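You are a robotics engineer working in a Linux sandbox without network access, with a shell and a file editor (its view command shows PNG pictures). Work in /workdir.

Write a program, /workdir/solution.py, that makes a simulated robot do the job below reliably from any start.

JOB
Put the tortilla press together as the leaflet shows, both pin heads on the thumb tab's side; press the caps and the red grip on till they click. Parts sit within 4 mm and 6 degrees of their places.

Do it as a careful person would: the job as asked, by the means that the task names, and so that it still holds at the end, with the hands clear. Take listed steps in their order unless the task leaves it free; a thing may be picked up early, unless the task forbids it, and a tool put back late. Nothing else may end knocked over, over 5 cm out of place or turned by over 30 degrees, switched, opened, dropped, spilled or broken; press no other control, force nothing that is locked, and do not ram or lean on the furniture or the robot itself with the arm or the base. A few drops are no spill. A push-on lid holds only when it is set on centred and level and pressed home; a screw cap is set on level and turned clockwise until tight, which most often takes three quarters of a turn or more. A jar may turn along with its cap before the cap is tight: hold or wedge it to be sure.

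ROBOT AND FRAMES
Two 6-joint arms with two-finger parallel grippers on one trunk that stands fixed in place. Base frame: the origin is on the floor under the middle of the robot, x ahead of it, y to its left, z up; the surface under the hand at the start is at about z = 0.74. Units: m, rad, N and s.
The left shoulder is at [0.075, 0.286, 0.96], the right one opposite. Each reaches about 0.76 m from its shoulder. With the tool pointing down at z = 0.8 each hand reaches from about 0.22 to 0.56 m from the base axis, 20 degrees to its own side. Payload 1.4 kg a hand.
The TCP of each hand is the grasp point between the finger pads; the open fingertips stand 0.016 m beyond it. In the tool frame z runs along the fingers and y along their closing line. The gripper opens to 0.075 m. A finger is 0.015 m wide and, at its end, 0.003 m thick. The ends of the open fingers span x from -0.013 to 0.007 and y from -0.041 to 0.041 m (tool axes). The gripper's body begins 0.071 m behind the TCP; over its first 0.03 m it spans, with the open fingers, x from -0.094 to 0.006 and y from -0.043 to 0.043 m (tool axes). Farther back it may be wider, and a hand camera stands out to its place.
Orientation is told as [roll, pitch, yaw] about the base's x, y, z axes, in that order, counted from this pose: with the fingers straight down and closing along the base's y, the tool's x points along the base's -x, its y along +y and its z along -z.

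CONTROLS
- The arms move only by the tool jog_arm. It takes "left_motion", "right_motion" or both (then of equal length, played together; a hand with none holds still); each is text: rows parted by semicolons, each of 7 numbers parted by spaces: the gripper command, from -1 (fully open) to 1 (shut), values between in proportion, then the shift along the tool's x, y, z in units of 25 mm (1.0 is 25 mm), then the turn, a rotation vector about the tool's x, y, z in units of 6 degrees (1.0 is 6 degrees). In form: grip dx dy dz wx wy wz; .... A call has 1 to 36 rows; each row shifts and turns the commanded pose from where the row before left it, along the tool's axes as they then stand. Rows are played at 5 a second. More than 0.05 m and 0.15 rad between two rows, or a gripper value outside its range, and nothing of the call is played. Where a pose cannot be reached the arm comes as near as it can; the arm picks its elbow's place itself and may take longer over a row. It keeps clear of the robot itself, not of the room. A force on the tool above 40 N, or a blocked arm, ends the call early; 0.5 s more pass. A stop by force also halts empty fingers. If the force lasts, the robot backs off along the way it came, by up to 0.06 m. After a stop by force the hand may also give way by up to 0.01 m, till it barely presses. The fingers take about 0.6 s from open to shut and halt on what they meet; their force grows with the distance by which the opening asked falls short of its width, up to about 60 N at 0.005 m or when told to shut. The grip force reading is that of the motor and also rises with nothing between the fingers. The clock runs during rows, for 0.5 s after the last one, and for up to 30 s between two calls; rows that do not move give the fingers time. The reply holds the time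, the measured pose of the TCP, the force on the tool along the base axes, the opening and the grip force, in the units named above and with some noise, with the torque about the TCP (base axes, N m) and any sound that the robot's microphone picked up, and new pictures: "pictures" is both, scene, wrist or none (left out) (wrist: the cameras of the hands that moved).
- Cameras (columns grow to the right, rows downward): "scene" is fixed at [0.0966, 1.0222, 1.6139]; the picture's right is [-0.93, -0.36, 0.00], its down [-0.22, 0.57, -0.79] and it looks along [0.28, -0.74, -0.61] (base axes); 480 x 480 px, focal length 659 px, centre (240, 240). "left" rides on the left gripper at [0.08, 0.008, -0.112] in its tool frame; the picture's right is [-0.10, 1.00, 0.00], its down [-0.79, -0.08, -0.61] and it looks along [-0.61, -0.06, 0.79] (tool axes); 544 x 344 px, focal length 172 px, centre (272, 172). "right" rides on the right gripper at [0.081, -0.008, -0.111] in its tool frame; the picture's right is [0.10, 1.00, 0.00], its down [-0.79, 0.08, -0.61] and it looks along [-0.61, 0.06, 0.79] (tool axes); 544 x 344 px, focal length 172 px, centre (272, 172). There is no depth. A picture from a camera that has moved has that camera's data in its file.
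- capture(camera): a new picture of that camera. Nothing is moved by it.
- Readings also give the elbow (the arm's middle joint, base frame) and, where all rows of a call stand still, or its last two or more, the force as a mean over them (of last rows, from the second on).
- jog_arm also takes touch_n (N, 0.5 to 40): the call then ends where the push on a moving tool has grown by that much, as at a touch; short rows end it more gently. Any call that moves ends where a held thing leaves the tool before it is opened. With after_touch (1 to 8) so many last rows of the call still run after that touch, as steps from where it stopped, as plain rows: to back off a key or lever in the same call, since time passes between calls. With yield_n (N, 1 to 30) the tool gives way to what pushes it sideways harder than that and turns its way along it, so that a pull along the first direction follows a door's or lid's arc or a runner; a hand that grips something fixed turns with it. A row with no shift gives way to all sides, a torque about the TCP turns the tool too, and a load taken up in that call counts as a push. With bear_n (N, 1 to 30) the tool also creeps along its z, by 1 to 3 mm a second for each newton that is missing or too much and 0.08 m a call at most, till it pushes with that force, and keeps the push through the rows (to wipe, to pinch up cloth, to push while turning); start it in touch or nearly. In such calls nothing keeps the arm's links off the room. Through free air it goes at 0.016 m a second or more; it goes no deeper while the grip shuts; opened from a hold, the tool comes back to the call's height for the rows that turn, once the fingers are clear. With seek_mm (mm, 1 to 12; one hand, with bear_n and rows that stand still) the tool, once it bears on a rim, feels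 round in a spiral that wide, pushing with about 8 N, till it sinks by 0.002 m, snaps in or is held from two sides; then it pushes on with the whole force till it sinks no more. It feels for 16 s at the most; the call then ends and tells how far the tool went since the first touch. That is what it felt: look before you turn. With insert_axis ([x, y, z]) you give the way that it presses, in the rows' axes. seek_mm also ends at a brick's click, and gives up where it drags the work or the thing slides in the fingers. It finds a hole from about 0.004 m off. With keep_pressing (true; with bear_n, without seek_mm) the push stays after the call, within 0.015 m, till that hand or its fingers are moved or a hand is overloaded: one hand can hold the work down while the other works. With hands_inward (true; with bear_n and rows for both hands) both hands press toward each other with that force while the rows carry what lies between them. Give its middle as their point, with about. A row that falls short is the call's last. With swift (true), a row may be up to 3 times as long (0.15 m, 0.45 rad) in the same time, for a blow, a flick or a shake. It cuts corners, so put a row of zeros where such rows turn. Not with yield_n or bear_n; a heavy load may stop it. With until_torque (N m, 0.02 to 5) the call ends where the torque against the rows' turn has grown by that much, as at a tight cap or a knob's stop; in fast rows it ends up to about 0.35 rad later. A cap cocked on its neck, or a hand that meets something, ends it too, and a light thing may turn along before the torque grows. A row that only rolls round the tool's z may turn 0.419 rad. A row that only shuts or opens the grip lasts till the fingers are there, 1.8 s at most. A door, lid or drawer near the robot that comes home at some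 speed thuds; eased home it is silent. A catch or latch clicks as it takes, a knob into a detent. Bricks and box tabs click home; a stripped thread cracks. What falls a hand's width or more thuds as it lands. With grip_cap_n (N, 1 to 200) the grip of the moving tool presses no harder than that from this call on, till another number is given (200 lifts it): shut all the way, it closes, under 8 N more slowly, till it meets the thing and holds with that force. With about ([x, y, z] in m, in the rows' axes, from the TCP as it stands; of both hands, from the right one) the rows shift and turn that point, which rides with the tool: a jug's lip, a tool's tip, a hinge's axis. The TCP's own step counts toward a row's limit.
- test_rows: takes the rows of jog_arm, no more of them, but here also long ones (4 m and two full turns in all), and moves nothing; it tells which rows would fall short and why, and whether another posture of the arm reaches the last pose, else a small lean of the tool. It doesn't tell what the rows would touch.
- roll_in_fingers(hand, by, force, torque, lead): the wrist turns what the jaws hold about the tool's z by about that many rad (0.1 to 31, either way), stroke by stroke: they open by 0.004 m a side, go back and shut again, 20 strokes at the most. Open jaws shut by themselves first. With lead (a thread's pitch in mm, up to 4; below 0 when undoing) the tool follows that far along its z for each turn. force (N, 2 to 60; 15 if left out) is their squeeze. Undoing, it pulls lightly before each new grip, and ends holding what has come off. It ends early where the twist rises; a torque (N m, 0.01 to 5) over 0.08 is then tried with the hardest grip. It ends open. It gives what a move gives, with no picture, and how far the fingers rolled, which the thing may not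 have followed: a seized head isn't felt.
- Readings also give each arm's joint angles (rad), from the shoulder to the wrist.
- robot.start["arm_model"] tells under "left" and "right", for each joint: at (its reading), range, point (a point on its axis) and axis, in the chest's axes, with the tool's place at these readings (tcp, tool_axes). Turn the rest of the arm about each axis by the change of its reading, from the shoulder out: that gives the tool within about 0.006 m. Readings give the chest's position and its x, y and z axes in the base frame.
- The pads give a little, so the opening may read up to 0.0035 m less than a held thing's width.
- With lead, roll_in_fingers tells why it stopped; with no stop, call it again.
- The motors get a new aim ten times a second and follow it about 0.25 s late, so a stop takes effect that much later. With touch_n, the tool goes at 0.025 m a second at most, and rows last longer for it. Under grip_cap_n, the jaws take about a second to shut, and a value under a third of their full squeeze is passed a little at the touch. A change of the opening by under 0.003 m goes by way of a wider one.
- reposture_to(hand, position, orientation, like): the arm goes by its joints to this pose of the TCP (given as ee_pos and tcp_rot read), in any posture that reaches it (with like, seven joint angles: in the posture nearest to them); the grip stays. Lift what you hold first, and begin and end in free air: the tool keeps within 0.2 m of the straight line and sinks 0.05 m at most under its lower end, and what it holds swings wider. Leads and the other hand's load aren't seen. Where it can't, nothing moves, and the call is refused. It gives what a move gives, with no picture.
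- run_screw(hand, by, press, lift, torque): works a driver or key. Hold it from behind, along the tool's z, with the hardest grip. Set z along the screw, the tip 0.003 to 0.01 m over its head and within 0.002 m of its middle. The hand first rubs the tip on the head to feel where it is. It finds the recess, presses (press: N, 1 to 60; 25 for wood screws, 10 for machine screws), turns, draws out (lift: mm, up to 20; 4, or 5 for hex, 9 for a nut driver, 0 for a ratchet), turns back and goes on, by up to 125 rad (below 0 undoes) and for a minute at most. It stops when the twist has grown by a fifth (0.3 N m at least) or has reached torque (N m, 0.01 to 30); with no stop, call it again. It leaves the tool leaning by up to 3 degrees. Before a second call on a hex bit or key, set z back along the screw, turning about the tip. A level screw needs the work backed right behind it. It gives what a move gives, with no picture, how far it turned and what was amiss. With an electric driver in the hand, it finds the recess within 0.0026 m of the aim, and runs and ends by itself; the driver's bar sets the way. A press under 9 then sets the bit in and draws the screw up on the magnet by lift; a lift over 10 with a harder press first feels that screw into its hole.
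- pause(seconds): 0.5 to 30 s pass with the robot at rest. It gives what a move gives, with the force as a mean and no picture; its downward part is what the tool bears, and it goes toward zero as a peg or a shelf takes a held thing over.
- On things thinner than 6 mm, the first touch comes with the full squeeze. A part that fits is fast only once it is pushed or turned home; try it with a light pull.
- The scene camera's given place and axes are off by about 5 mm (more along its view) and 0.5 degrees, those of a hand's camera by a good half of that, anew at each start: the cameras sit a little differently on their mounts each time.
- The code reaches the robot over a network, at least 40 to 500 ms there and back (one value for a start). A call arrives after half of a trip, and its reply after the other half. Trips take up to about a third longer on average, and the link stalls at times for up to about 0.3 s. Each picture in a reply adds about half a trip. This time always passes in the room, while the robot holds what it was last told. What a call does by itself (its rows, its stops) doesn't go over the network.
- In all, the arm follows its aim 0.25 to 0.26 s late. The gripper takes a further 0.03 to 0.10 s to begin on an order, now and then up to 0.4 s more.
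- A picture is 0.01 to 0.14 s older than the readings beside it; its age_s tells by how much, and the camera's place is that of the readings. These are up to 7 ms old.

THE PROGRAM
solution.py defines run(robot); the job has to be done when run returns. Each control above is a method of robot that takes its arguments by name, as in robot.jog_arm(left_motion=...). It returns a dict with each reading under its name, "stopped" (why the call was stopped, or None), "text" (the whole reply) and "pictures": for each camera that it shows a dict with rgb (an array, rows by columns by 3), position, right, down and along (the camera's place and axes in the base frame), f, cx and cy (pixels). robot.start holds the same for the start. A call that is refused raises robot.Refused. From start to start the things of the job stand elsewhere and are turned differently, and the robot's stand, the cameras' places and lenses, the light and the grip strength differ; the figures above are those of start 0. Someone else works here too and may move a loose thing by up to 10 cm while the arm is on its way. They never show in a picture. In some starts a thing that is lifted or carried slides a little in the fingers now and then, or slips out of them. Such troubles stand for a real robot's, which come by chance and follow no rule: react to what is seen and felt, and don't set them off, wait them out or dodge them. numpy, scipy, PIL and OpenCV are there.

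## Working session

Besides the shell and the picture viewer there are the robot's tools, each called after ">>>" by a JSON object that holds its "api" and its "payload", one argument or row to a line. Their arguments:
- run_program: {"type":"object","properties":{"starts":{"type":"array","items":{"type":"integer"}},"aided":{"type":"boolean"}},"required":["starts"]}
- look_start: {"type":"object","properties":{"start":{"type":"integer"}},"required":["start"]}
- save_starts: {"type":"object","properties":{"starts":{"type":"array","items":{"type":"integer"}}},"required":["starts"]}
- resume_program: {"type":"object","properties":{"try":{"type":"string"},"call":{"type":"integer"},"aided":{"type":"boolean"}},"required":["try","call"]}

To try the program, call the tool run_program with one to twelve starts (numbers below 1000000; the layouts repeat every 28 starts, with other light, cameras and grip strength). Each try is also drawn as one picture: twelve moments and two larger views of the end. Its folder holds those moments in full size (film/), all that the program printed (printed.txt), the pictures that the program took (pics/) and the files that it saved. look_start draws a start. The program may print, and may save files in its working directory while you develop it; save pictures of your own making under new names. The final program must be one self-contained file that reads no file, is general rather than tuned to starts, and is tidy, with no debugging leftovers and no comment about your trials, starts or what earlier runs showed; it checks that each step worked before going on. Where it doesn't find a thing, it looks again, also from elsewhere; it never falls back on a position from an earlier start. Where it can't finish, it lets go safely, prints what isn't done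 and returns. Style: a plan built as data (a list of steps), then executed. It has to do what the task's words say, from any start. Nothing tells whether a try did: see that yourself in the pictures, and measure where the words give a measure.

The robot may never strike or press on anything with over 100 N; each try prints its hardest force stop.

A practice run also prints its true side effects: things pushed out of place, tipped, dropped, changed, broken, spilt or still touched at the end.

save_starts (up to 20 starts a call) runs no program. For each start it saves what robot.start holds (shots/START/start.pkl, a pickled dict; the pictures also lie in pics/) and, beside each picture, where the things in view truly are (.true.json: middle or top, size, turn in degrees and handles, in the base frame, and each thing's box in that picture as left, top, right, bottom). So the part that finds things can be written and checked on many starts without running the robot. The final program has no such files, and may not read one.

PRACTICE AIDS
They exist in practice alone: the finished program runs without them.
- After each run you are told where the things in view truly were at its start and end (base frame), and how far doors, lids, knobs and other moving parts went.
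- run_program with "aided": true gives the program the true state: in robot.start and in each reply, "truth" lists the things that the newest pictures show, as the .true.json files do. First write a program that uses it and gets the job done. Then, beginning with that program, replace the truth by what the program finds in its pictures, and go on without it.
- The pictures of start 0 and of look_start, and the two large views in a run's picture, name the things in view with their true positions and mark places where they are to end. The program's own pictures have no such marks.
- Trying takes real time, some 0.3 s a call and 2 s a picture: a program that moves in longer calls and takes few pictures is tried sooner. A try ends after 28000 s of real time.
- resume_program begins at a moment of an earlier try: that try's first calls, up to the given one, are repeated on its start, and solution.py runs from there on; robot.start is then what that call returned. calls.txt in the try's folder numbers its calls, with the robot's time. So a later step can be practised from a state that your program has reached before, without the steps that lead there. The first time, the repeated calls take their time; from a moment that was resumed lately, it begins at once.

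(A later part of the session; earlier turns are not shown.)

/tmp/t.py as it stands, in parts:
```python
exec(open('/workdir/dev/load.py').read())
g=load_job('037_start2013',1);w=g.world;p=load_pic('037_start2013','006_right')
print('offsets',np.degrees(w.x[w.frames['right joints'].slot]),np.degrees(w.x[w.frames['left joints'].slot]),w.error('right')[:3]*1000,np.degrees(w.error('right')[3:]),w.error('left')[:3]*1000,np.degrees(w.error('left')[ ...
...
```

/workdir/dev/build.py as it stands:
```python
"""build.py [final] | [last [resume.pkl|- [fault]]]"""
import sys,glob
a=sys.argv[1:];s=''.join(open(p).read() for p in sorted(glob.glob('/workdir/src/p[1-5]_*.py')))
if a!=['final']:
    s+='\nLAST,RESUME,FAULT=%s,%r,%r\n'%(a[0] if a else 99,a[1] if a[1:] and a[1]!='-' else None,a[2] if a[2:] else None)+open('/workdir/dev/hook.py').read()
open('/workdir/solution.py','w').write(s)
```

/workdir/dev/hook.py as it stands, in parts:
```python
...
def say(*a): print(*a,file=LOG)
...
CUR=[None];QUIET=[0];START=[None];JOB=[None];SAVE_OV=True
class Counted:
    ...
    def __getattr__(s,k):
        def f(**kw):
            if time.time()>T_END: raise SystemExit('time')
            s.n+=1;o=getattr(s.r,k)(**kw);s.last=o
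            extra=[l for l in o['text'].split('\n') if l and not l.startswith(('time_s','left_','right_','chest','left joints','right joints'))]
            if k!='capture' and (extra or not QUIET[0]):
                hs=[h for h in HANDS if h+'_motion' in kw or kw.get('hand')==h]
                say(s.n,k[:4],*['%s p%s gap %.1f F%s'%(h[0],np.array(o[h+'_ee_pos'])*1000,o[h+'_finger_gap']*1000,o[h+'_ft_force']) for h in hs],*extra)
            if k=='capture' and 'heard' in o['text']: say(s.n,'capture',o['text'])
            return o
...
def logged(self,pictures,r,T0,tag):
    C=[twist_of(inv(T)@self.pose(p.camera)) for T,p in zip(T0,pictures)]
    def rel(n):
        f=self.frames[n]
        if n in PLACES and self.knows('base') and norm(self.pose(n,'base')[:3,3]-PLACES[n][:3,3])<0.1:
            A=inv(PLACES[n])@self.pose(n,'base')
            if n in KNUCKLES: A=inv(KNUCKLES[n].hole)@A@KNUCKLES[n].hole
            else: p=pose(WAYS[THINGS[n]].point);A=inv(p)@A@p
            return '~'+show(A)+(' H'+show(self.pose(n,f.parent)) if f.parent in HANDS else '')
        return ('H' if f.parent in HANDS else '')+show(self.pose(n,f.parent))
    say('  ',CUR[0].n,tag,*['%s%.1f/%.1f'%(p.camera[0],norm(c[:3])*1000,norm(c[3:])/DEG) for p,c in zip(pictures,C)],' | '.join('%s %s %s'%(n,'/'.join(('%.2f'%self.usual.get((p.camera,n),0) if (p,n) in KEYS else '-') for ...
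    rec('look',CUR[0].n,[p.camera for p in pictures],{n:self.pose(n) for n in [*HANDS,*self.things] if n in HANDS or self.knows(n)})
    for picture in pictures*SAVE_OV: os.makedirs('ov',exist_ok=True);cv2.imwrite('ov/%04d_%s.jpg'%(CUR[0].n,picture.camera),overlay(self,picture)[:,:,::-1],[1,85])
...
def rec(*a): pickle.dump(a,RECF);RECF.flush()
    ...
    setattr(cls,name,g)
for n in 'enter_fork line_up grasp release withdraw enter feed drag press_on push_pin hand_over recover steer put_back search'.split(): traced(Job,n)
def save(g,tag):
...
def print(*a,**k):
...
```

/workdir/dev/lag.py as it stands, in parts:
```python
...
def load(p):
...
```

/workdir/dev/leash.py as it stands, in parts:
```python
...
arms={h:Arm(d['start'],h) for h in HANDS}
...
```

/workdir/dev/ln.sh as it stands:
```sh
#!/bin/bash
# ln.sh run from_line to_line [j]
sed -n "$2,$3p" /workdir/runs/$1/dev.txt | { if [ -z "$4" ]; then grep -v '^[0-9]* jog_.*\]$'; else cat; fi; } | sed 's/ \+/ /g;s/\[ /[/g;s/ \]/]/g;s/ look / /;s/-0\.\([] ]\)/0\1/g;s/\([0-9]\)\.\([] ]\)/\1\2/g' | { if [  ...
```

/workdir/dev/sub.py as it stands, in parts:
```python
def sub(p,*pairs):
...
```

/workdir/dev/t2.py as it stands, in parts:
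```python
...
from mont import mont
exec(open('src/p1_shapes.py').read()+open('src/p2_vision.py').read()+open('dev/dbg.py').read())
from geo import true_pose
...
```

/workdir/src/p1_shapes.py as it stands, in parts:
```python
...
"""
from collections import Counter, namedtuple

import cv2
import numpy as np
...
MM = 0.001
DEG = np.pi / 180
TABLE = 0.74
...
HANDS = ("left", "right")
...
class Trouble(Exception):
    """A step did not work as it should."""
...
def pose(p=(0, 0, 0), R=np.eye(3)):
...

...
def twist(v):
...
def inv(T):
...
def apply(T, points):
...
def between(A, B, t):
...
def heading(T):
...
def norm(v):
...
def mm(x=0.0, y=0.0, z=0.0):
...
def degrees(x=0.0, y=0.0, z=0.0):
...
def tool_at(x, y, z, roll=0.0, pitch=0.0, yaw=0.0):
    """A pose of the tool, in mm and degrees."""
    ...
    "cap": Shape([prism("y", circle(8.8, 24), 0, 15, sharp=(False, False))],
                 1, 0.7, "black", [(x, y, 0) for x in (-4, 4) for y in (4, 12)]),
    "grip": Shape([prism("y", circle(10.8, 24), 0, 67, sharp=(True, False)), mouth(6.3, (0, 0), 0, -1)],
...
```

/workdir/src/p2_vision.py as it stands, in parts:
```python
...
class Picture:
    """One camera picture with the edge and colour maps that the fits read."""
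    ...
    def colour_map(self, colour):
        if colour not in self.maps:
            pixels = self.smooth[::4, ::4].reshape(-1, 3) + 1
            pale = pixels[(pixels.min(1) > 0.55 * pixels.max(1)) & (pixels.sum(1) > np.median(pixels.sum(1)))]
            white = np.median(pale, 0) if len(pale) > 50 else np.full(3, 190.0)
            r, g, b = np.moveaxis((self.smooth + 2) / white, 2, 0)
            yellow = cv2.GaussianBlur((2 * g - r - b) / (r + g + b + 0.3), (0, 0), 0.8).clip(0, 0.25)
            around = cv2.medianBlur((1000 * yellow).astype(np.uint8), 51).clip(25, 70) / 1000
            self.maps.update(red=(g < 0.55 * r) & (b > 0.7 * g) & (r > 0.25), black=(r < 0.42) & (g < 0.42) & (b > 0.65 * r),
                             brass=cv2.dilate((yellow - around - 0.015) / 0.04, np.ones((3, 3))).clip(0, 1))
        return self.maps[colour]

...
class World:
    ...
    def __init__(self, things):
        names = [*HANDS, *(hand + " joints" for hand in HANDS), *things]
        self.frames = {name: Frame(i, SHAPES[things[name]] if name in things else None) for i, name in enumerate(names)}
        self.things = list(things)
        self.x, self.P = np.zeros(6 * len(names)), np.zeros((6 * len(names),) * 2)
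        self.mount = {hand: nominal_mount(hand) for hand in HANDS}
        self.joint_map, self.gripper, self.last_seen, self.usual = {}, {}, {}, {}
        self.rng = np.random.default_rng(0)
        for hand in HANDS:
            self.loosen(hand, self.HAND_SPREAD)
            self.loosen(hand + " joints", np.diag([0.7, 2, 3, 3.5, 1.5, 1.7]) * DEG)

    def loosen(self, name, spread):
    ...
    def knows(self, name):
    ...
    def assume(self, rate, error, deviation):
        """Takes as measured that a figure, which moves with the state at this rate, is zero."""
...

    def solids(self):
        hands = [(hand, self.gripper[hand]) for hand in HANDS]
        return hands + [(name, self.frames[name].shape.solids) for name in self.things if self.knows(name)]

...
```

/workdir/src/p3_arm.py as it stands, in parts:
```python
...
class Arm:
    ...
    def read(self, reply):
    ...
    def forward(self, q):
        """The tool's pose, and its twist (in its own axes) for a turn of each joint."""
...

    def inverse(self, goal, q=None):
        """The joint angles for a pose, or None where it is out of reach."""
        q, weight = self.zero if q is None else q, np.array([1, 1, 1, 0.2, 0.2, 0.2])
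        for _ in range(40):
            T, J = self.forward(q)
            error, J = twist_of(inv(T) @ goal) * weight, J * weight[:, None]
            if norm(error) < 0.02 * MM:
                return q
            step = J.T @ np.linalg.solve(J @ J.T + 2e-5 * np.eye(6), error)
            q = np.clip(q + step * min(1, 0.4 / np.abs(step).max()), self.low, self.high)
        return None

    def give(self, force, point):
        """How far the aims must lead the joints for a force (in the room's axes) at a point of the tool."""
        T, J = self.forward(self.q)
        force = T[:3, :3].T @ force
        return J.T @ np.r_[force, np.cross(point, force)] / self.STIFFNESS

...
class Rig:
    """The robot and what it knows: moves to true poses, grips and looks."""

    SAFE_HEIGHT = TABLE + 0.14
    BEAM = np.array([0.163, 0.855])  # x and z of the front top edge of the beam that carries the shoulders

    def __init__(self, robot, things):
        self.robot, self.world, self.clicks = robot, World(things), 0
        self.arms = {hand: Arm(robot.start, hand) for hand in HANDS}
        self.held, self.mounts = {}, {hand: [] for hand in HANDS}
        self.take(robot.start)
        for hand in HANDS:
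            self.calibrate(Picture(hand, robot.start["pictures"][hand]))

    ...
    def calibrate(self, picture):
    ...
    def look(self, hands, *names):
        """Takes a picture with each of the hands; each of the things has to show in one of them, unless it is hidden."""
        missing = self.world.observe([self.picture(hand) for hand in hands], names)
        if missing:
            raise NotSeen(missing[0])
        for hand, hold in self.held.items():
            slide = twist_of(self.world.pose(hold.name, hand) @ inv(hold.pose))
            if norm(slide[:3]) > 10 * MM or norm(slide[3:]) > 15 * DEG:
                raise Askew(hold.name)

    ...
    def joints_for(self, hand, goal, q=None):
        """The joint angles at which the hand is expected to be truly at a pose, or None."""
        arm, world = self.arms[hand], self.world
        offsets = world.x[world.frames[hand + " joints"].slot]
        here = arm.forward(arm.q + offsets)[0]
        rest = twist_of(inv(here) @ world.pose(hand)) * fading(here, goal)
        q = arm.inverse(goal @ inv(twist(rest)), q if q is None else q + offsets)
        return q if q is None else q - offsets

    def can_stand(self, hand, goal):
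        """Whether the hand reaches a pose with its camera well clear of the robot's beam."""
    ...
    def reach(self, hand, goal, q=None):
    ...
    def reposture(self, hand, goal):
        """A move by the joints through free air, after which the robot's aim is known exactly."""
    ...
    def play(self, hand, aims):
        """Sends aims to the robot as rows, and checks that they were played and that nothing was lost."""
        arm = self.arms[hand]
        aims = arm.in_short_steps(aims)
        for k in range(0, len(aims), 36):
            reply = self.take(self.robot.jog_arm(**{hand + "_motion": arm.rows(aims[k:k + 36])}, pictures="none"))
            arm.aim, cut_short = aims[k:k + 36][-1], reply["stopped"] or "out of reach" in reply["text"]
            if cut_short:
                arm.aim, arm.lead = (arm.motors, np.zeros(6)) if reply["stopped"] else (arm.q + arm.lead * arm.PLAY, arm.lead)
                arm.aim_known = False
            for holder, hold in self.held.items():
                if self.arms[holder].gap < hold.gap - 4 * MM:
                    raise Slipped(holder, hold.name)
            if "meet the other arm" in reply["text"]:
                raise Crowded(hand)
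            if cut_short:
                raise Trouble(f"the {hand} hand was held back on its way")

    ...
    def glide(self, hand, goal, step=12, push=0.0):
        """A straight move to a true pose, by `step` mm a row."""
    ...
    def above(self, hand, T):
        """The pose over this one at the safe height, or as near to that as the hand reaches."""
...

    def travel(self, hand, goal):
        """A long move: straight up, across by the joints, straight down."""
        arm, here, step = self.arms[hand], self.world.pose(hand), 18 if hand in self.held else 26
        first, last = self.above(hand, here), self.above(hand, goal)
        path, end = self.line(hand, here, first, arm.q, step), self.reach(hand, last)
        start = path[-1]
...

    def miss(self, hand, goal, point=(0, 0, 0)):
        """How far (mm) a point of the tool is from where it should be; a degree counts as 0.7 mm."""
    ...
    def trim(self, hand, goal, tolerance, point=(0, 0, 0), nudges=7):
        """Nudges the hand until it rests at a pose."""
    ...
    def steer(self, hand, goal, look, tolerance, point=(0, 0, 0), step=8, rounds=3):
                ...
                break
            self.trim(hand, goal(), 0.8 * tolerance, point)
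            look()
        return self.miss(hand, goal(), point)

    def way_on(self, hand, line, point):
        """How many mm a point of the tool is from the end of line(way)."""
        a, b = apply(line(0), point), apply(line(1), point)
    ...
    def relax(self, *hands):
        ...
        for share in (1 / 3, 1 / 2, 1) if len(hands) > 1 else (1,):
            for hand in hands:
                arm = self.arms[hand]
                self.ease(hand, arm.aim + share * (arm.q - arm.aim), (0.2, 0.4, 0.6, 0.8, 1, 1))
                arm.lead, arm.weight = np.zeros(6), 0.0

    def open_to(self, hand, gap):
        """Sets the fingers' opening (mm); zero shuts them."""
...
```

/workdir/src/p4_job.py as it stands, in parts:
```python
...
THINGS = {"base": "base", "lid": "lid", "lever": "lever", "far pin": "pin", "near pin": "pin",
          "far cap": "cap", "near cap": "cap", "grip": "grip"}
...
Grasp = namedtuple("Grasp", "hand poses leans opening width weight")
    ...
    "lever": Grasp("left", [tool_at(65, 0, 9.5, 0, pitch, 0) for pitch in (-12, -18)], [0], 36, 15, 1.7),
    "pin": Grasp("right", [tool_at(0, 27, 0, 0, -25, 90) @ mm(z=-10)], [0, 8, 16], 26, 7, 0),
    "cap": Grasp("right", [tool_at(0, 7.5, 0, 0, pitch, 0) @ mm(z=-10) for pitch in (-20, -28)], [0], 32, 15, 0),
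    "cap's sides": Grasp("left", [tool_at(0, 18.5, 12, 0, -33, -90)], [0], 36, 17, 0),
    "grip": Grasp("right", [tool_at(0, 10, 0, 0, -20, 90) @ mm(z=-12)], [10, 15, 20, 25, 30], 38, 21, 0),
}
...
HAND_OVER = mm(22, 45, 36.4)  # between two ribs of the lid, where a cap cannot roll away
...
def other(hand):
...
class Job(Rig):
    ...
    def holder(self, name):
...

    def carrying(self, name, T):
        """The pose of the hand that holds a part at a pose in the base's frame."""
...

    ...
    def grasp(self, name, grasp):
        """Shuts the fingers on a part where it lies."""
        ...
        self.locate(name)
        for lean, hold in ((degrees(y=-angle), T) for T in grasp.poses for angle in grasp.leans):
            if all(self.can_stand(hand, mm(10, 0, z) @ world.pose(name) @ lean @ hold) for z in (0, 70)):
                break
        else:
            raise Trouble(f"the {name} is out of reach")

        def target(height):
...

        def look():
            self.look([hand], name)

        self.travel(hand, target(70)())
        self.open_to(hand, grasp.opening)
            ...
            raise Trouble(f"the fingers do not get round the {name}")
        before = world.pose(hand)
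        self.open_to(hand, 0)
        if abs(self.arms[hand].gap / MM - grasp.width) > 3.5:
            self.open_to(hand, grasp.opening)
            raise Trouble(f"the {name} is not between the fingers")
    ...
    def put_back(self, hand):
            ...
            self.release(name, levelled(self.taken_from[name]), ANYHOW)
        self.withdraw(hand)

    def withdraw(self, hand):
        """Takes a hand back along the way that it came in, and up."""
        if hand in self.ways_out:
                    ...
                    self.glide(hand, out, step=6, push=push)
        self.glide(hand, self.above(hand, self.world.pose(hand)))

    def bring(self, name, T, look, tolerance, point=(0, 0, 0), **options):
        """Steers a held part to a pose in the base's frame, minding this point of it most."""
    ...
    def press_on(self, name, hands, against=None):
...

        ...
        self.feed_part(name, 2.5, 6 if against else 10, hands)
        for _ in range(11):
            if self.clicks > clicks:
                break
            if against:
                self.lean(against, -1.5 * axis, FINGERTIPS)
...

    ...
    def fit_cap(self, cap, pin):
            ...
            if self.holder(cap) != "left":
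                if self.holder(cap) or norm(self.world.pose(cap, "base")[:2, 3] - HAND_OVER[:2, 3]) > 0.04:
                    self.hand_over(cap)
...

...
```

```bash
cd /workdir && for k in "cap" "pin" "grip" "lid" "lever" "base"; do echo -n "$k: "; cat runs/03[3-7]_*/dev.txt | grep ' look ' | grep -o "$k [0-9./-]* [~H[]" | awk '{n=split($2,a,"/");m=0;for(i=1;i<=n;i++) if(a[i]!="-" && a[i]+0>m) m=a[i]+0; if(m>0) h[int(m*20)]++} END{for(i=6;i<=20;i++) printf "%.2f:%d ", i/20, h[i]; print ""}'; done; cat runs/03[3-7]_*/dev.txt | grep ' look ' | grep "cap 0.[0-7]" | cut -c1-150 | head -30
```

```text
cap: 0.30:0 0.35:0 0.40:0 0.45:0 0.50:0 0.55:0 0.60:0 0.65:1 0.70:4 0.75:12 0.80:21 0.85:78 0.90:180 0.95:365 1.00:2 
pin: 0.30:0 0.35:0 0.40:0 0.45:0 0.50:1 0.55:8 0.60:14 0.65:63 0.70:71 0.75:94 0.80:134 0.85:176 0.90:110 0.95:7 1.00:0 
grip: 0.30:0 0.35:0 0.40:0 0.45:0 0.50:0 0.55:0 0.60:0 0.65:0 0.70:0 0.75:29 0.80:65 0.85:45 0.90:46 0.95:2 1.00:0 
lid: 0.30:0 0.35:0 0.40:0 0.45:0 0.50:0 0.55:1 0.60:23 0.65:73 0.70:93 0.75:34 0.80:8 0.85:2 0.90:1 0.95:0 1.00:0 
lever: 0.30:0 0.35:0 0.40:0 0.45:0 0.50:0 0.55:1 0.60:5 0.65:10 0.70:23 0.75:34 0.80:74 0.85:26 0.90:1 0.95:0 1.00:0 
base: 0.30:0 0.35:0 0.40:0 0.45:2 0.50:1 0.55:5 0.60:38 0.65:138 0.70:162 0.75:433 0.80:505 0.85:438 0.90:31 0.95:0 1.00:0 
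   645 look l0.5/0.1 near cap 0.76 ~[ 1.7 23.8  1.9] [-0.3  0.  -0. ] H[-10.8  -0.2  19.5] [-146.7   -0.    90. ] | base 0.72 [360.1  17.8 740.3] [0. 
   218 look r2.1/0.6 far cap 0.79 [ 550.4 -128.2  757. ] [-0.  -0.   0.3] x1
   225 look r0.0/0.0 far cap 0.79 H[ 1.2 -7.6  9. ] [180.  -20.1 180. ] x2
   227 look r0.0/0.0 far cap 0.71 H[ 2.  -7.6  9.3] [180.  -20.1 180. ] x2
   494 look r0.0/0.0 near cap 0.75 H[ 0.9 -7.7 10.6] [-180.  -20.  180.] x2
   205 look r0.9/0.2 far cap 0.79 [ 570.6 -130.7  756.9] [-0.1  0.  -1.7] x2
   244 look r0.0/0.0 far cap 0.70 H[ 0.5 -7.7 11.2] [180.  -19.9 180. ] x2
   594 look l0.4/0.1 near cap 0.77 ~[ 1.4 21.3  1.7] [-0.2 -0.   0.1] H[-9.5 -0.2 19.9] [-146.7   -0.    90. ] | base 0.74 [369.1 -15.5 740.5] [-0.   
   404 look r0.0/0.0 far cap 0.77 H[ 2.5 -7.5 11.7] [180.  -19.9 180. ] x2
   801 look r0.0/0.0 near cap 0.78 H[-0.2 -7.6  8.8] [-180.   -20.2  180. ] x2
   803 look r3.0/0.8 near cap 0.79 H[-0.4 -7.7  9.1] [-180.   -20.2  180. ] | base 0.68 [357.3  19.5 741. ] [ 0.1  0.1 -1.6] x2
   811 look r1.2/0.2 near cap 0.78 H[-1.  -7.8 10.2] [-180.   -20.2  180. ] | base 0.64 [357.2  19.7 741. ] [ 0.1  0.1 -1.5] x2
   235 look r9.1/0.9 far cap 0.67 [ 625.8 -149.   757.9] [ -0.1  -0.  -11.9] x3
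   672 look l0.8/0.2 near cap 0.75 ~[ 1.8 19.9  1.5] [ 0.1 -0.3  0.1] H[-11.6  -0.1  22.2] [-145.5   -0.    90. ] | base 0.65 [365.3  62.3 740.1] [0. 
   480 look l0.7/0.2 far cap 0.70 ~[ 5.6 81.9  1.5] [ 3.3 -1.2  2.5] H[-9.  -0.4 20.4] [-148.3   -0.    90. ] | base 0.76 [367.3  12.6 740.3] [-0.1  0
   632 look l0.4/0.2 far cap 0.77 ~[10.2 82.3  2.8] [ 3.3 -1.5  2.8] H[-8.8 -0.4 19.6] [-149.1   -0.    90. ] | base 0.74 [367.   11.5 740.3] [-0.1  0
   645 look l0.6/0.2 far cap 0.73 ~[ 6.5 84.   4.4] [ 3.3 -1.1  2.8] H[-8.9 -0.4 19.8] [-148.6   -0.    90. ] | base 0.74 [366.9  11.4 740.3] [-0.2  0
```

```bash
cd /workdir && dev/ln.sh 037_start1012 495 660
```

```text
===== 5 lay the lever into the tall fork
> grasp lever
 527 l1.6/0.2 lever 0.88 [413.6 277.5 766.5] [-0.4 0 -4.8] x1
> steer left 3.5
 529 l0.8/1.0 lever 0.83 [413.5 277.1 766.5] [-0.3 0 -4.9] x1
< steer 1.5
> steer left 1.7
 531 l0.5/0.6 lever 0.82 [413.5 277 766.5] [-0.3 0 -4.9] x1
 trim 1 calls 1.9 -> 0.6 [-2.8, 1.1, 1.3]
 533 l0.3/0.2 lever 0.80 [413.5 276.9 766.5] [-0.3 0 -4.9] x1
< steer 0.7
 538 l0.0/0.0 lever 0.69 H[66.1 0.2 3.1] [180 -6.5 180] x2
 541 r3.9/0.7 base 0.76 [356.1 16.7 740.6] [0 0 -1.3] x2
> enter_fork lever
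 544 l2.5/1.7 r0.9/0.2 lever 0.70/0.76 ~[1.3 1.1 59.2] [1.6 1.6 -0.6] H[67.3 0.2 9.3] [-179.9 -7.4 -180] | B 0.66/0.78 355.6 16.8 -1.1 x2
> steer left 1.7
 547 l2.3/0.2 r0.4/0.0 lever 0.64/0.85 ~[0.1 -1.4 37.2] [-9 -0.1 -0.3] H[67.3 0.1 9.3] [-179.8 -7.4 -179.9] | B 0.63/0.79 355.6 17.2 -1.1 x2
 trim 1 calls 1.9 -> 1.1 [4.0, -5.2, -2.0]
 550 l0.1/0.0 r0.1/0.1 lever 0.62/0.82 ~[-0.6 -2.2 37.9] [-9.8 -0.1 -0.3] H[67.3 0.1 9.3] [-179.7 -7.4 -179.9] | B 0.64/0.79 355.6 17.2 -1.1 x1
< steer 1.1
 553 l1.2/0.1 r0.2/0.1 lever 0.69/0.81 ~[1.4 -3.4 25.2] [-10.3 -0.3 0.2] H[67.3 0.1 9.3] [-179.7 -7.4 -179.9] | B 0.62/0.77 355.6 17.2 -1.1 x1
 556 l1.1/0.3 r0.2/0.1 lever 0.68/0.81 ~[-0.5 1 21.6] [-10.5 0.1 0.5] H[67.3 0.1 9.3] [-179.6 -7.4 -179.9] | B 0.55/0.76 355.6 17.3 -1.1 x3
 559 l1.1/0.7 r0.4/0.2 lever 0.64/0.83 ~[2.6 0.4 12.8] [-0.8 -0.5 -0.5] H[67.3 0.1 9.3] [-179.6 -7.5 -179.9] | B 0.62/0.80 355.5 17.5 -1 x1
> line_up lever
 trim 3 calls 2.8 -> 1.5 [2.5, -2.5, -2.3]
 565 l0.8/0.2 r0.2/0.1 lever 0.65/0.84 ~[-1.1 0.3 0.8] [0 -0.5 0.1] H[68 0.1 11.4] [-179.5 -6.9 -179.9] | B 0.65/0.79 355.4 17.3 -0.9 x2
!! 565 lay the lever into the tall fork: the lever has slid in the fingers
> recover
> withdraw left
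> withdraw right
> put_back left
569 repo r p[308.4 -437.9 934.9] gap 0.3 F[-2.0, 2.6, -0.2]
 trim 0 calls 1.0 -> 1.0 [-0.1, -1.0, 2.1]
> release lever
> withdraw left
===== 5 lay the lever into the tall fork
> grasp lever
 578 l0.5/0.0 lever 0.88 [413.8 277.1 765.8] [-0.4 0.2 -5] x1
> steer left 3.5
 580 l1.0/0.4 lever 0.82 [413.7 277 765.8] [0.6 0.3 -5.1] x1
< steer 1.6
> steer left 1.7
 582 l0.5/0.2 lever 0.81 [413.6 277 765.9] [0.9 0.3 -5.1] x1
< steer 1.4
 587 l0.0/0.0 lever 0.72 H[67 0.1 3.3] [-180 -6.8 179.9] x2
 590 r2.3/0.5 base 0.78 [355.3 17.2 740.7] [0 0 -1] x1
> enter_fork lever
 593 l1.8/0.7 r0.6/0.2 lever 0.75/0.75 ~[2.4 0.1 59.9] [0.2 1.4 0.1] H[67.7 0.1 7.8] [-180 -8.4 -180] | B 0.60/0.78 355.4 17.3 -0.8 x3
> steer left 1.7
 596 l2.0/0.6 r0.3/0.2 lever 0.71/0.80 ~[-0.4 -1.4 29.2] [-8.8 -1.9 0] H[68.6 0 14.8] [-179.9 -6.3 -179.9] | B 0.58/0.79 355.2 17.4 -0.9 x2
!! 596 lay the lever into the tall fork: the lever has slid in the fingers
> recover
> withdraw left
> withdraw right
> put_back left
600 repo r p[308.2 -440.9 937.9] gap 0.3 F[-1.6, -0.1, 0.7]
 trim 0 calls 1.7 -> 1.7 [0.2, -0.5, 2.9]
> release lever
> withdraw left
===== 5 lay the lever into the tall fork
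> grasp lever
 609 l1.1/0.1 lever 0.86 [414.6 276.8 765] [0.1 0.3 -5.2] x1
> steer left 3.5
 611 l0.6/0.3 lever 0.82 [414.6 276.7 765.1] [0.7 0.3 -5.3] x1
< steer 1.4
> steer left 1.7
 613 l0.5/0.2 lever 0.79 [414.5 276.7 765.1] [1 0.4 -5.3] x1
 trim 1 calls 3.0 -> 1.1 [1.1, 1.2, 1.8]
 615 l0.3/0.2 lever 0.79 [414.5 276.7 765.1] [1.1 0.4 -5.3] x1
< steer 1.2
 620 l0.0/0.0 lever 0.72 H[66.5 0 -2.5] [-179.9 -11.7 180] x2
 623 r1.4/0.4 base 0.77 [355.1 17.6 740.9] [0 0.1 -0.9] x1
> enter_fork lever
 626 l2.4/1.2 r0.8/0.2 lever 0.66/0.80 ~[0.3 0.9 61.6] [1.6 -0.9 -1.1] H[67.1 0 1.8] [-179.8 -10.1 -180] | B 0.58/0.79 354.6 18 -0.7 x3
> steer left 1.7
 629 l2.6/0.3 r0.4/0.0 lever 0.64/0.84 ~[1.7 -0.4 37.7] [-9.5 -0.4 0.7] H[67.2 -0.1 1.6] [-179.8 -10.1 -180] | B 0.56/0.78 354.7 18.3 -0.7 x1
 trim 2 calls 3.3 -> 0.8 [-2.0, 2.0, -1.1]
 633 l0.9/0.3 r0.2/0.1 lever 0.66/0.84 ~[0.4 -2.1 38.9] [-10.2 0.1 0.1] H[67.2 -0.1 1.6] [-179.7 -10.2 -180] | B 0.62/0.77 354.7 18.3 -0.7 x1
< steer 1.6
 636 l1.1/0.4 r0.1/0.1 lever 0.68/0.80 ~[1.9 -3.9 25.9] [-10.6 -0.1 0.4] H[67.2 -0.1 1.5] [-179.6 -10.2 -180] | B 0.58/0.77 354.7 18.3 -0.7 x1
 639 l1.9/0.3 r0.1/0.0 lever 0.72/0.79 ~[0 0.6 21.8] [-10.1 -0.1 -0.4] H[67.2 0 1.5] [-179.5 -10.2 -180] | B 0.46/0.77 354.7 18.3 -0.8 x3
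 642 l0.4/0.5 r0.3/0.2 lever 0.67/0.83 ~[0.8 0.5 11.8] [-0.9 -0.5 -0.4] H[67.2 0 1.4] [-179.5 -10.2 -180] | B 0.57/0.77 354.7 18.4 -0.7 x3
> line_up lever
 645 l0.9/0.2 r0.2/0.1 lever 0.72/0.80 ~[1.1 -0.1 0.7] [0 -0.5 0] H[67.2 0 1.4] [-179.5 -10.2 -180] | B 0.66/0.77 354.7 18.4 -0.7 x1
 649 l0.7/0.1 r0.3/0.0 lever 0.72/0.80 ~[1.3 -0.2 0.5] [0 -0.6 0.1] H[67.2 0 1.4] [-179.5 -10.2 -180] | B 0.68/0.75 354.7 18.4 -0.7 x1
 trim 3 calls 1.3 -> 2.1 [4.2, -2.6, 0.4]
 654 l0.6/0.1 r0.1/0.0 lever 0.74/0.79 ~[1.4 -0.2 0.3] [-0.2 -0.8 0.1] H[67.2 0 1.4] [-179.5 -10.3 -180] | B 0.64/0.77 354.7 18.4 -0.7 x1
 trim 3 calls 1.4 -> 1.1 [-1.1, 2.6, -1.0]
 659 l0.8/0.2 r0.2/0.0 lever 0.70/0.80 ~[-0.3 -0.2 0.1] [-0.5 -1.3 -0.2] H[67.2 0 1.4] [-179.5 -10.3 -179.9] | B 0.64/0.76 354.7 18.4 -0.7 x1
> release lever base
> withdraw left
 664 l1.3/0.6 r0.2/0.1 lever 0.67/0.74 ~[-0.4 -0.3 0.1] [-0.1 -0.6 0.2] | B 0.67/0.77 354.7 18.4 -0.7 x2
== saved 6 call 665
===== 6 push the near pin through from the thumb tab's side
> grasp near pin
 668 r4.4/0.4 near pin 0.67 [481.7 -199.7 756.4] [-0.1 0 1.8] x2
```

```bash
cd /workdir && cat dev/sub.py; python3 - <<'E'
import json,glob
t=json.load(open(sorted(glob.glob('/workdir/shots/0/pics/*scene.true.json'))[0]))
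for x in t['things']: print(x['name'],x['size'],x['foot_top_z'])
E
dev/ln.sh 037_start1012 1 760 | grep " H\[" | grep -v "lever" | sed 's/~\[[^]]*\] \[[^]]*\]//; s/| B.*//' | awk '{print}' | cut -c1-110 | awk 'NR%3==1' | head -60
```

```text
def sub(p,*pairs):
    p='/workdir/'+p;s=open(p).read()
    for a,b in pairs:
        assert s.count(a)==1,(p,a,s.count(a));s=s.replace(a,b)
    open(p,'w').write(s)
press base [0.16, 0.228, 0.071] [0.74, 0.811]
press lid [0.166, 0.189, 0.026] [0.756, 0.782]
press lever [0.041, 0.022, 0.207] [0.756, 0.778]
brass pin [0.018, 0.018, 0.087] [0.748, 0.766]
brass pin [0.018, 0.018, 0.087] [0.748, 0.766]
lever grip [0.022, 0.022, 0.07] [0.747, 0.771]
pin cap [0.018, 0.018, 0.016] [0.747, 0.767]
pin cap [0.018, 0.018, 0.016] [0.747, 0.767]
lid board [0.26, 0.23, 0.016] [0.74, 0.756]
pin board [0.15, 0.23, 0.013] [0.74, 0.753]
 22 l0.0/0.0 base 0.71 H[-85.5 -0.3 75.4] [180 -8 -179.9] x1
 58 l3.2/0.2 r0.2/0.3 lid 0.64/0.76  H[14.1 -0.1 26.1] [180 -15.5 -179.8] 
 69 l0.4/0.2 r0.2/0.0 lid 0.65/0.75  H[14.1 -0.1 26.1] [179.9 -15.5 -179.8] 
 83 l0.8/0.4 r0.8/0.0 lid 0.62/0.73  H[15.3 -0.1 25] [179.9 -19.6 -179.8] 
 95 l1.8/0.1 r0.2/0.1 lid 0.62/0.73  H[15.3 -0.1 25] [179.8 -19.6 -179.7] 
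 104 l0.5/0.1 r0.1/0.1 lid 0.62/0.59  H[15.4 -0.1 25] [179.8 -19.7 -179.7] 
 147 r0.0/0.0 far pin 0.77 H[24.7 0.1 -0.1] [154.9 0 -90] x1
 161 l0.3/0.2 r0.8/0.1 far pin 0.67/0.76  H[24.7 0.2 0.8] [156.6 0 -90.1] 
 173 l0.9/0.2 r0.3/0.1 far pin 0.66/0.76  H[24.9 0.2 0.4] [157 0 -90.1] 
 185 l0.2/0.1 r0.5/0.1 far pin 0.70/0.80  H[25 0.2 0.3] [157.2 0 -90.1] 
 196 l0.2/0.0 r1.0/0.1 far pin 0.73/0.79  H[25.1 0.2 0.3] [157.3 0 -90.1] 
 208 l0.1/0.0 r0.4/0.1 far pin 0.70/0.78  H[25.1 0.2 0.1] [157.2 -0.1 -90.1] 
 219 l0.1/0.0 r0.3/0.1 far pin 0.71/0.78  H[25.1 0.2 0] [157.1 -0.1 -90.1] 
 231 l0.0/0.0 r0.4/0.1 far pin 0.61/0.78  H[25.1 0.2 0] [157.3 -0.1 -90.1] 
 242 l0.0/0.0 r0.8/0.1 far pin 0.72/0.78  H[25.1 0.2 0.1] [157.1 -0.1 -90.2] 
 254 l0.1/0.0 r0.3/0.0 far pin 0.60/0.77  H[25.1 0.2 0.2] [156.9 -0.1 -90.2] 
 266 l0.0/0.0 r0.5/0.1 far pin 0.74/0.79  H[25.1 0.2 0.1] [157 -0.1 -90.2] 
 284 l0.3/0.0 r0.7/0.1 far pin 0.69/0.74  H[25.2 0.2 -1.3] [154.5 -0.1 -90.2] 
 297 l0.4/0.1 r1.3/0.2 far pin 0.75/0.75  H[25.2 0.2 -1.1] [154.8 -0.1 -90.2] 
 309 l0.5/0.1 r0.7/0.1 far pin 0.68/0.78  H[25.2 0.2 -0.9] [155.2 -0.1 -90.2] 
 321 l0.3/0.1 r0.9/0.2 far pin 0.72/0.74  H[25.2 0.2 -0.8] [155 -0.1 -90.2] 
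 332 l0.1/0.0 r0.7/0.1 far pin 0.65/0.75  H[25 0.2 -0.8] [154.5 -0.1 -90.2] 
 345 l0.1/0.0 r1.0/0.1 far pin 0.83/0.78  H[25.3 0.2 -1.8] [156.1 -0.1 -90.2] 
 406 r4.6/0.5 far cap 0.90  H[1.8 -7.5 11.5] [180 -19.9 180] 
 446 l0.0/0.0 far cap 0.92 H[-13.9 -0.1 18.2] [-148 0 90] x1
 477 l1.4/0.2 far cap 0.98  H[-14.1 -0.2 18.4] [-147.1 0 90] 
 487 l0.7/0.1 far cap 0.98  H[-14.1 -0.2 18.4] [-146.9 0 90] 
 496 l0.6/0.3 far cap 0.97  H[-14.1 -0.2 18.3] [-147 0 90] 
 504 l0.1/0.1 far cap 0.98  H[-14.1 -0.3 18.3] [-146.9 0 90] 
 703 l0.8/0.1 r1.2/0.3 near pin 0.88/0.87  H[25.3 0.1 -2] [154.2 0 -90] 
 715 l0.7/0.0 r0.8/0.1 near pin 0.87/0.87  H[25.4 0.1 -2] [154.1 0 -90] 
 727 l0.1/0.0 r0.3/0.1 near pin 0.88/0.81  H[25.5 0.1 -2.2] [153.9 0 -90] 
 739 l0.1/0.0 r0.5/0.1 near pin 0.83/0.78  H[25.8 0.1 -2.6] [154.1 0 -90] 
```

```bash
cd /workdir && python3 - <<'E'
exec(open('dev/sub.py').read())
sub('src/p3_arm.py',
('''    def give(self, force, point):''','''    def stretch(self):
        """How far (mm) the aim leads the tool."""
        return norm(self.forward(self.aim)[0][:3, 3] - self.forward(self.q)[0][:3, 3]) / MM

    def give(self, force, point):'''),
('''    SAFE_HEIGHT = TABLE + 0.14
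''','''    SAFE_HEIGHT = TABLE + 0.14
    LEASH = 70  # mm; an aim that leads the tool by more may be drawn in by the robot without a word
'''),
('''            arm.aim, cut_short = aims[k:k + 36][-1], reply["stopped"] or "out of reach" in reply["text"]
            if cut_short:
                arm.aim, arm.lead = (arm.motors, np.zeros(6)) if reply["stopped"] else (arm.q + arm.lead * arm.PLAY, arm.lead)
                arm.aim_known = False
''','''            arm.aim, cut_short = aims[k:k + 36][-1], reply["stopped"] or "out of reach" in reply["text"]
            arm.aim_known &= not cut_short and arm.stretch() < self.LEASH
            if reply["stopped"]:
                for either in self.arms.values():
                    either.aim, either.lead, either.aim_known = either.motors, np.zeros(6), False
            elif cut_short:
                arm.aim = arm.q + arm.lead * arm.PLAY
'''),
('''                arm.lead, arm.weight = np.zeros(6), 0.0
''','''        for hand in hands:
            arm = self.arms[hand]
            arm.aim, arm.lead, arm.weight = arm.aim if arm.aim_known else arm.q, np.zeros(6), 0.0
'''),
('''            self.trim(hand, goal(), 0.8 * tolerance, point)
            look()
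        return''','''            self.trim(hand, goal(), 0.8 * tolerance, point)
            look()
        if self.miss(hand, goal(), point) > 12:
            self.arms[hand].aim_known = False
            raise Trouble(f"the {hand} hand does not get where it is sent")
        return'''),
('''            if norm(slide[:3]) > 10 * MM or norm(slide[3:]) > 15 * DEG:''','''            if norm(slide[:3]) > 20 * MM or norm(slide[3:]) > 15 * DEG:'''),
('''        for hand in HANDS:
            self.calibrate(Picture(hand, robot.start["pictures"][hand]))
''','''        for hand in HANDS:
            self.world.trust_position(hand)
            self.calibrate(Picture(hand, robot.start["pictures"][hand]))
'''),
)
sub('src/p2_vision.py',
('''    def solids(self):''','''    def trust_position(self, hand):
        """The joints' offsets turn a hand by degrees, but leave its TCP near to where it is read."""
        for row in self.joint_map[hand][:3]:
            rate = np.zeros(len(self.x))
            rate[self.frames[hand + " joints"].slot] = row
            self.assume(rate, rate @ self.x, 7 * MM)

    def solids(self):'''),
('''            self.maps.update(red=(g < 0.55 * r) & (b > 0.7 * g) & (r > 0.25), black=(r < 0.42) & (g < 0.42) & (b > 0.65 * r),
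                             brass=cv2.dilate((yellow - around - 0.015) / 0.04, np.ones((3, 3))).clip(0, 1))
        return self.maps[colour]''','''            shares = {"red": (g < 0.55 * r) & (b > 0.7 * g) & (r > 0.25), "black": (r < 0.42) & (g < 0.42) & (b > 0.65 * r),
                      "brass": ((yellow - around - 0.015) / 0.04).clip(0, 1)}
            self.maps.update({name: cv2.dilate(share.astype(np.float32), np.ones((3, 3))) for name, share in shares.items()})
        return self.maps[colour]'''),
)
sub('src/p1_shapes.py',('''                 1, 0.7, "black"''','''                 1, 0.76, "black"'''))
sub('src/p4_job.py',
('''mm(z=-10) for pitch in (-20, -28)], [0], 32, 15, 0),''','''mm(z=pitch / 16 - 8.8) for pitch in (-20, -28, -36, -44)], [0], 32, 15, 0),'''),
('''    "pin": Grasp("right", [tool_at(0, 27, 0, 0, -25, 90) @ mm(z=-10)], [0, 8, 16], 26, 7, 0),''','''    "pin": Grasp("right", [tool_at(0, 27, 0, 0, -25, 90) @ mm(z=-10)], [0, 8, 16, 24], 26, 7, 0),'''),
('''[10, 15, 20, 25, 30], 38, 21, 0),''','''[10, 15, 20, 25, 30, 35], 38, 21, 0),'''),
('''        for lean, hold in ((degrees(y=-angle), T) for T in grasp.poses for angle in grasp.leans):
            if all(self.can_stand(hand, mm(10, 0, z) @ world.pose(name) @ lean @ hold) for z in (0, 70)):
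                break
''','''        for spare, hold, lean in product((20, 5), grasp.poses, [degrees(y=-angle) for angle in grasp.leans]):
            if all(self.can_stand(hand, mm(x, 0, z) @ world.pose(name) @ lean @ hold) for x in (0, spare) for z in (0, 70)):
                break
'''),
('''            self.look([hand], name)

        self.travel(hand, target(70)())''','''            self.look([hand], name, *["base"] * self.is_on_lid(name))

        self.travel(hand, target(70)())'''),
('''        before = world.pose(hand)
        self.open_to(hand, 0)
''','''        before = world.pose(hand)
        self.open_to(hand, 0)
        before = between(before, world.pose(hand), 0.5)
'''),
('''    def carrying(self, name, T):''','''    def is_on_lid(self, name):
        """Whether a cap lies where one hand leaves it for the other."""
        return THINGS[name] == "cap" and norm(self.world.pose(name, "base")[:3, 3] - HAND_OVER[:3, 3]) < 0.04

    def carrying(self, name, T):'''),
('''                if self.holder(cap) or norm(self.world.pose(cap, "base")[:2, 3] - HAND_OVER[:2, 3]) > 0.04:''','''                if self.holder(cap) or not self.is_on_lid(cap):'''),
('''        self.glide(hand, self.above(hand, self.world.pose(hand)))

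''','''        self.rise(hand)

'''),
('''        for _ in range(11):
            if self.clicks > clicks:
                break
            if against:''','''        for _ in range(12):
            if self.clicks > clicks or max(arm.stretch() for arm in self.arms.values()) > 85:
                break
            if against:'''),
('''            self.withdraw(hand)
            if not self.arms[hand].aim_known:
                self.reposture(hand, self.world.pose(hand))
''','''            self.withdraw(hand)
'''),
)
sub('src/p3_arm.py',
('''    def travel(self, hand, goal):''','''    def rise(self, hand):
        """Lifts a hand to the safe height, where an aim that is in doubt is set anew."""
        self.glide(hand, self.above(hand, self.world.pose(hand)))
        if not self.arms[hand].aim_known:
            self.reposture(hand, self.world.pose(hand))

    def travel(self, hand, goal):'''))
sub('src/p1_shapes.py',('''from collections import Counter, namedtuple
''','''from collections import Counter, namedtuple
from itertools import product
'''))
sub('dev/hook.py',
('''            s.n+=1;o=getattr(s.r,k)(**kw);s.last=o
''','''            s.n+=1;o=getattr(s.r,k)(**kw);s.last=o
            if k=='capture': s.truth=o.get('truth')
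'''),
('''    rec('look',CUR[0].n''','''    if CUR[0].truth and self.knows('base'):
        TN={'base':'press base','pin':'brass pin','cap':'pin cap','grip':'lever grip'};C={'base':(0.7,0,35.6),'pin':(0,43.3,0),'cap':(0,7.5,0),'grip':(0,34.5,0)};out=[]
        for n in dict.fromkeys(['base',*r]):
            k=THINGS[n]
            if k in TN and self.knows(n):
                e=apply(self.pose(n),np.array(C[k])*MM);c=[t for t in CUR[0].truth if t['name']==TN[k]]
                if c: t=min(c,key=lambda t:norm(e-t['centre']));out.append('%s %s%s'%(n,(e-t['centre'])*1000,' yaw %.1f'%(np.degrees(heading(self.pose(n)))-90-t['yaw']) if k=='base' else ''))
        say('       E',*out)
    rec('look',CUR[0].n'''))
E
sed -i "s/^for n in 'enter_fork line_up/for n in 'enter_fork line_up/" dev/hook.py; sed -i 's/^g=load_job/g=load_job/' /tmp/t.py; OMP_NUM_THREADS=1 python3 /tmp/t.py | tail -7; grep -n "def relax" -A12 src/p3_arm.py
```

```text
[ 714.6 -314.4  757. ] [0. 0. 2.]
   fit [np.float64(0.9136532760778132)] [ 585.4 -227.8  757. ] [ 0.  -0.   4.2] 1.0
   fit [np.float64(0.9060347810402962)] [ 586.5 -227.5  757. ] [ 0.  0. 10.] 1.0
   fit [np.float64(0.9302133445706778)] [ 583.4 -228.7  757. ] [ -0.    0.  -10.1] 1.0
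   fit [np.float64(0.5118000349373755)] [611.4 -43.3 757. ] [ 0.  -0.   9.9] 0.5
   fit [np.float64(0.6092982027847927)] [449.1 -62.  757. ] [ 0. -0. 28.] 0.25
True
351:    def relax(self, *hands):
352-        """Takes all push off hands where they stand; two that push against each other yield by turns."""
353-        for share in (1 / 3, 1 / 2, 1) if len(hands) > 1 else (1,):
354-            for hand in hands:
355-                arm = self.arms[hand]
356-                self.ease(hand, arm.aim + share * (arm.q - arm.aim), (0.2, 0.4, 0.6, 0.8, 1, 1))
357-        for hand in hands:
358-            arm = self.arms[hand]
359-            arm.aim, arm.lead, arm.weight = arm.aim if arm.aim_known else arm.q, np.zeros(6), 0.0
360-
361-    def open_to(self, hand, gap):
362-        """Sets the fingers' opening (mm); zero shuts them."""
363-        arm = self.arms[hand]
```

```bash
cd /workdir && python3 - <<'E'
exec(open('dev/sub.py').read())
sub('src/p3_arm.py',
('''    def inverse(self, goal, q=None):
        """The joint angles for a pose, or None where it is out of reach."""
        q, weight = self.zero if q is None else q, np.array([1, 1, 1, 0.2, 0.2, 0.2])
        for _ in range(40):
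            T, J = self.forward(q)
''','''    def inverse(self, goal, q=None, offsets=0.0):
        """The joint readings for a pose, or None where it is out of reach. Offsets are what the readings lack."""
        q, weight = self.zero if q is None else q, np.array([1, 1, 1, 0.2, 0.2, 0.2])
        low, high = np.minimum(self.low, self.q - 0.02), np.maximum(self.high, self.q + 0.02)
        for _ in range(40):
            T, J = self.forward(q + offsets)
'''),
('''np.abs(step).max()), self.low, self.high)''','''np.abs(step).max()), low, high)'''),
('''        q = arm.inverse(goal @ inv(twist(rest)), q if q is None else q + offsets)
        return q if q is None else q - offsets
''','''        return arm.inverse(goal @ inv(twist(rest)), q, offsets)
'''))
E
python3 dev/lint.py; python3 dev/build.py 5
```

```text
1735 lines; longest 136
```

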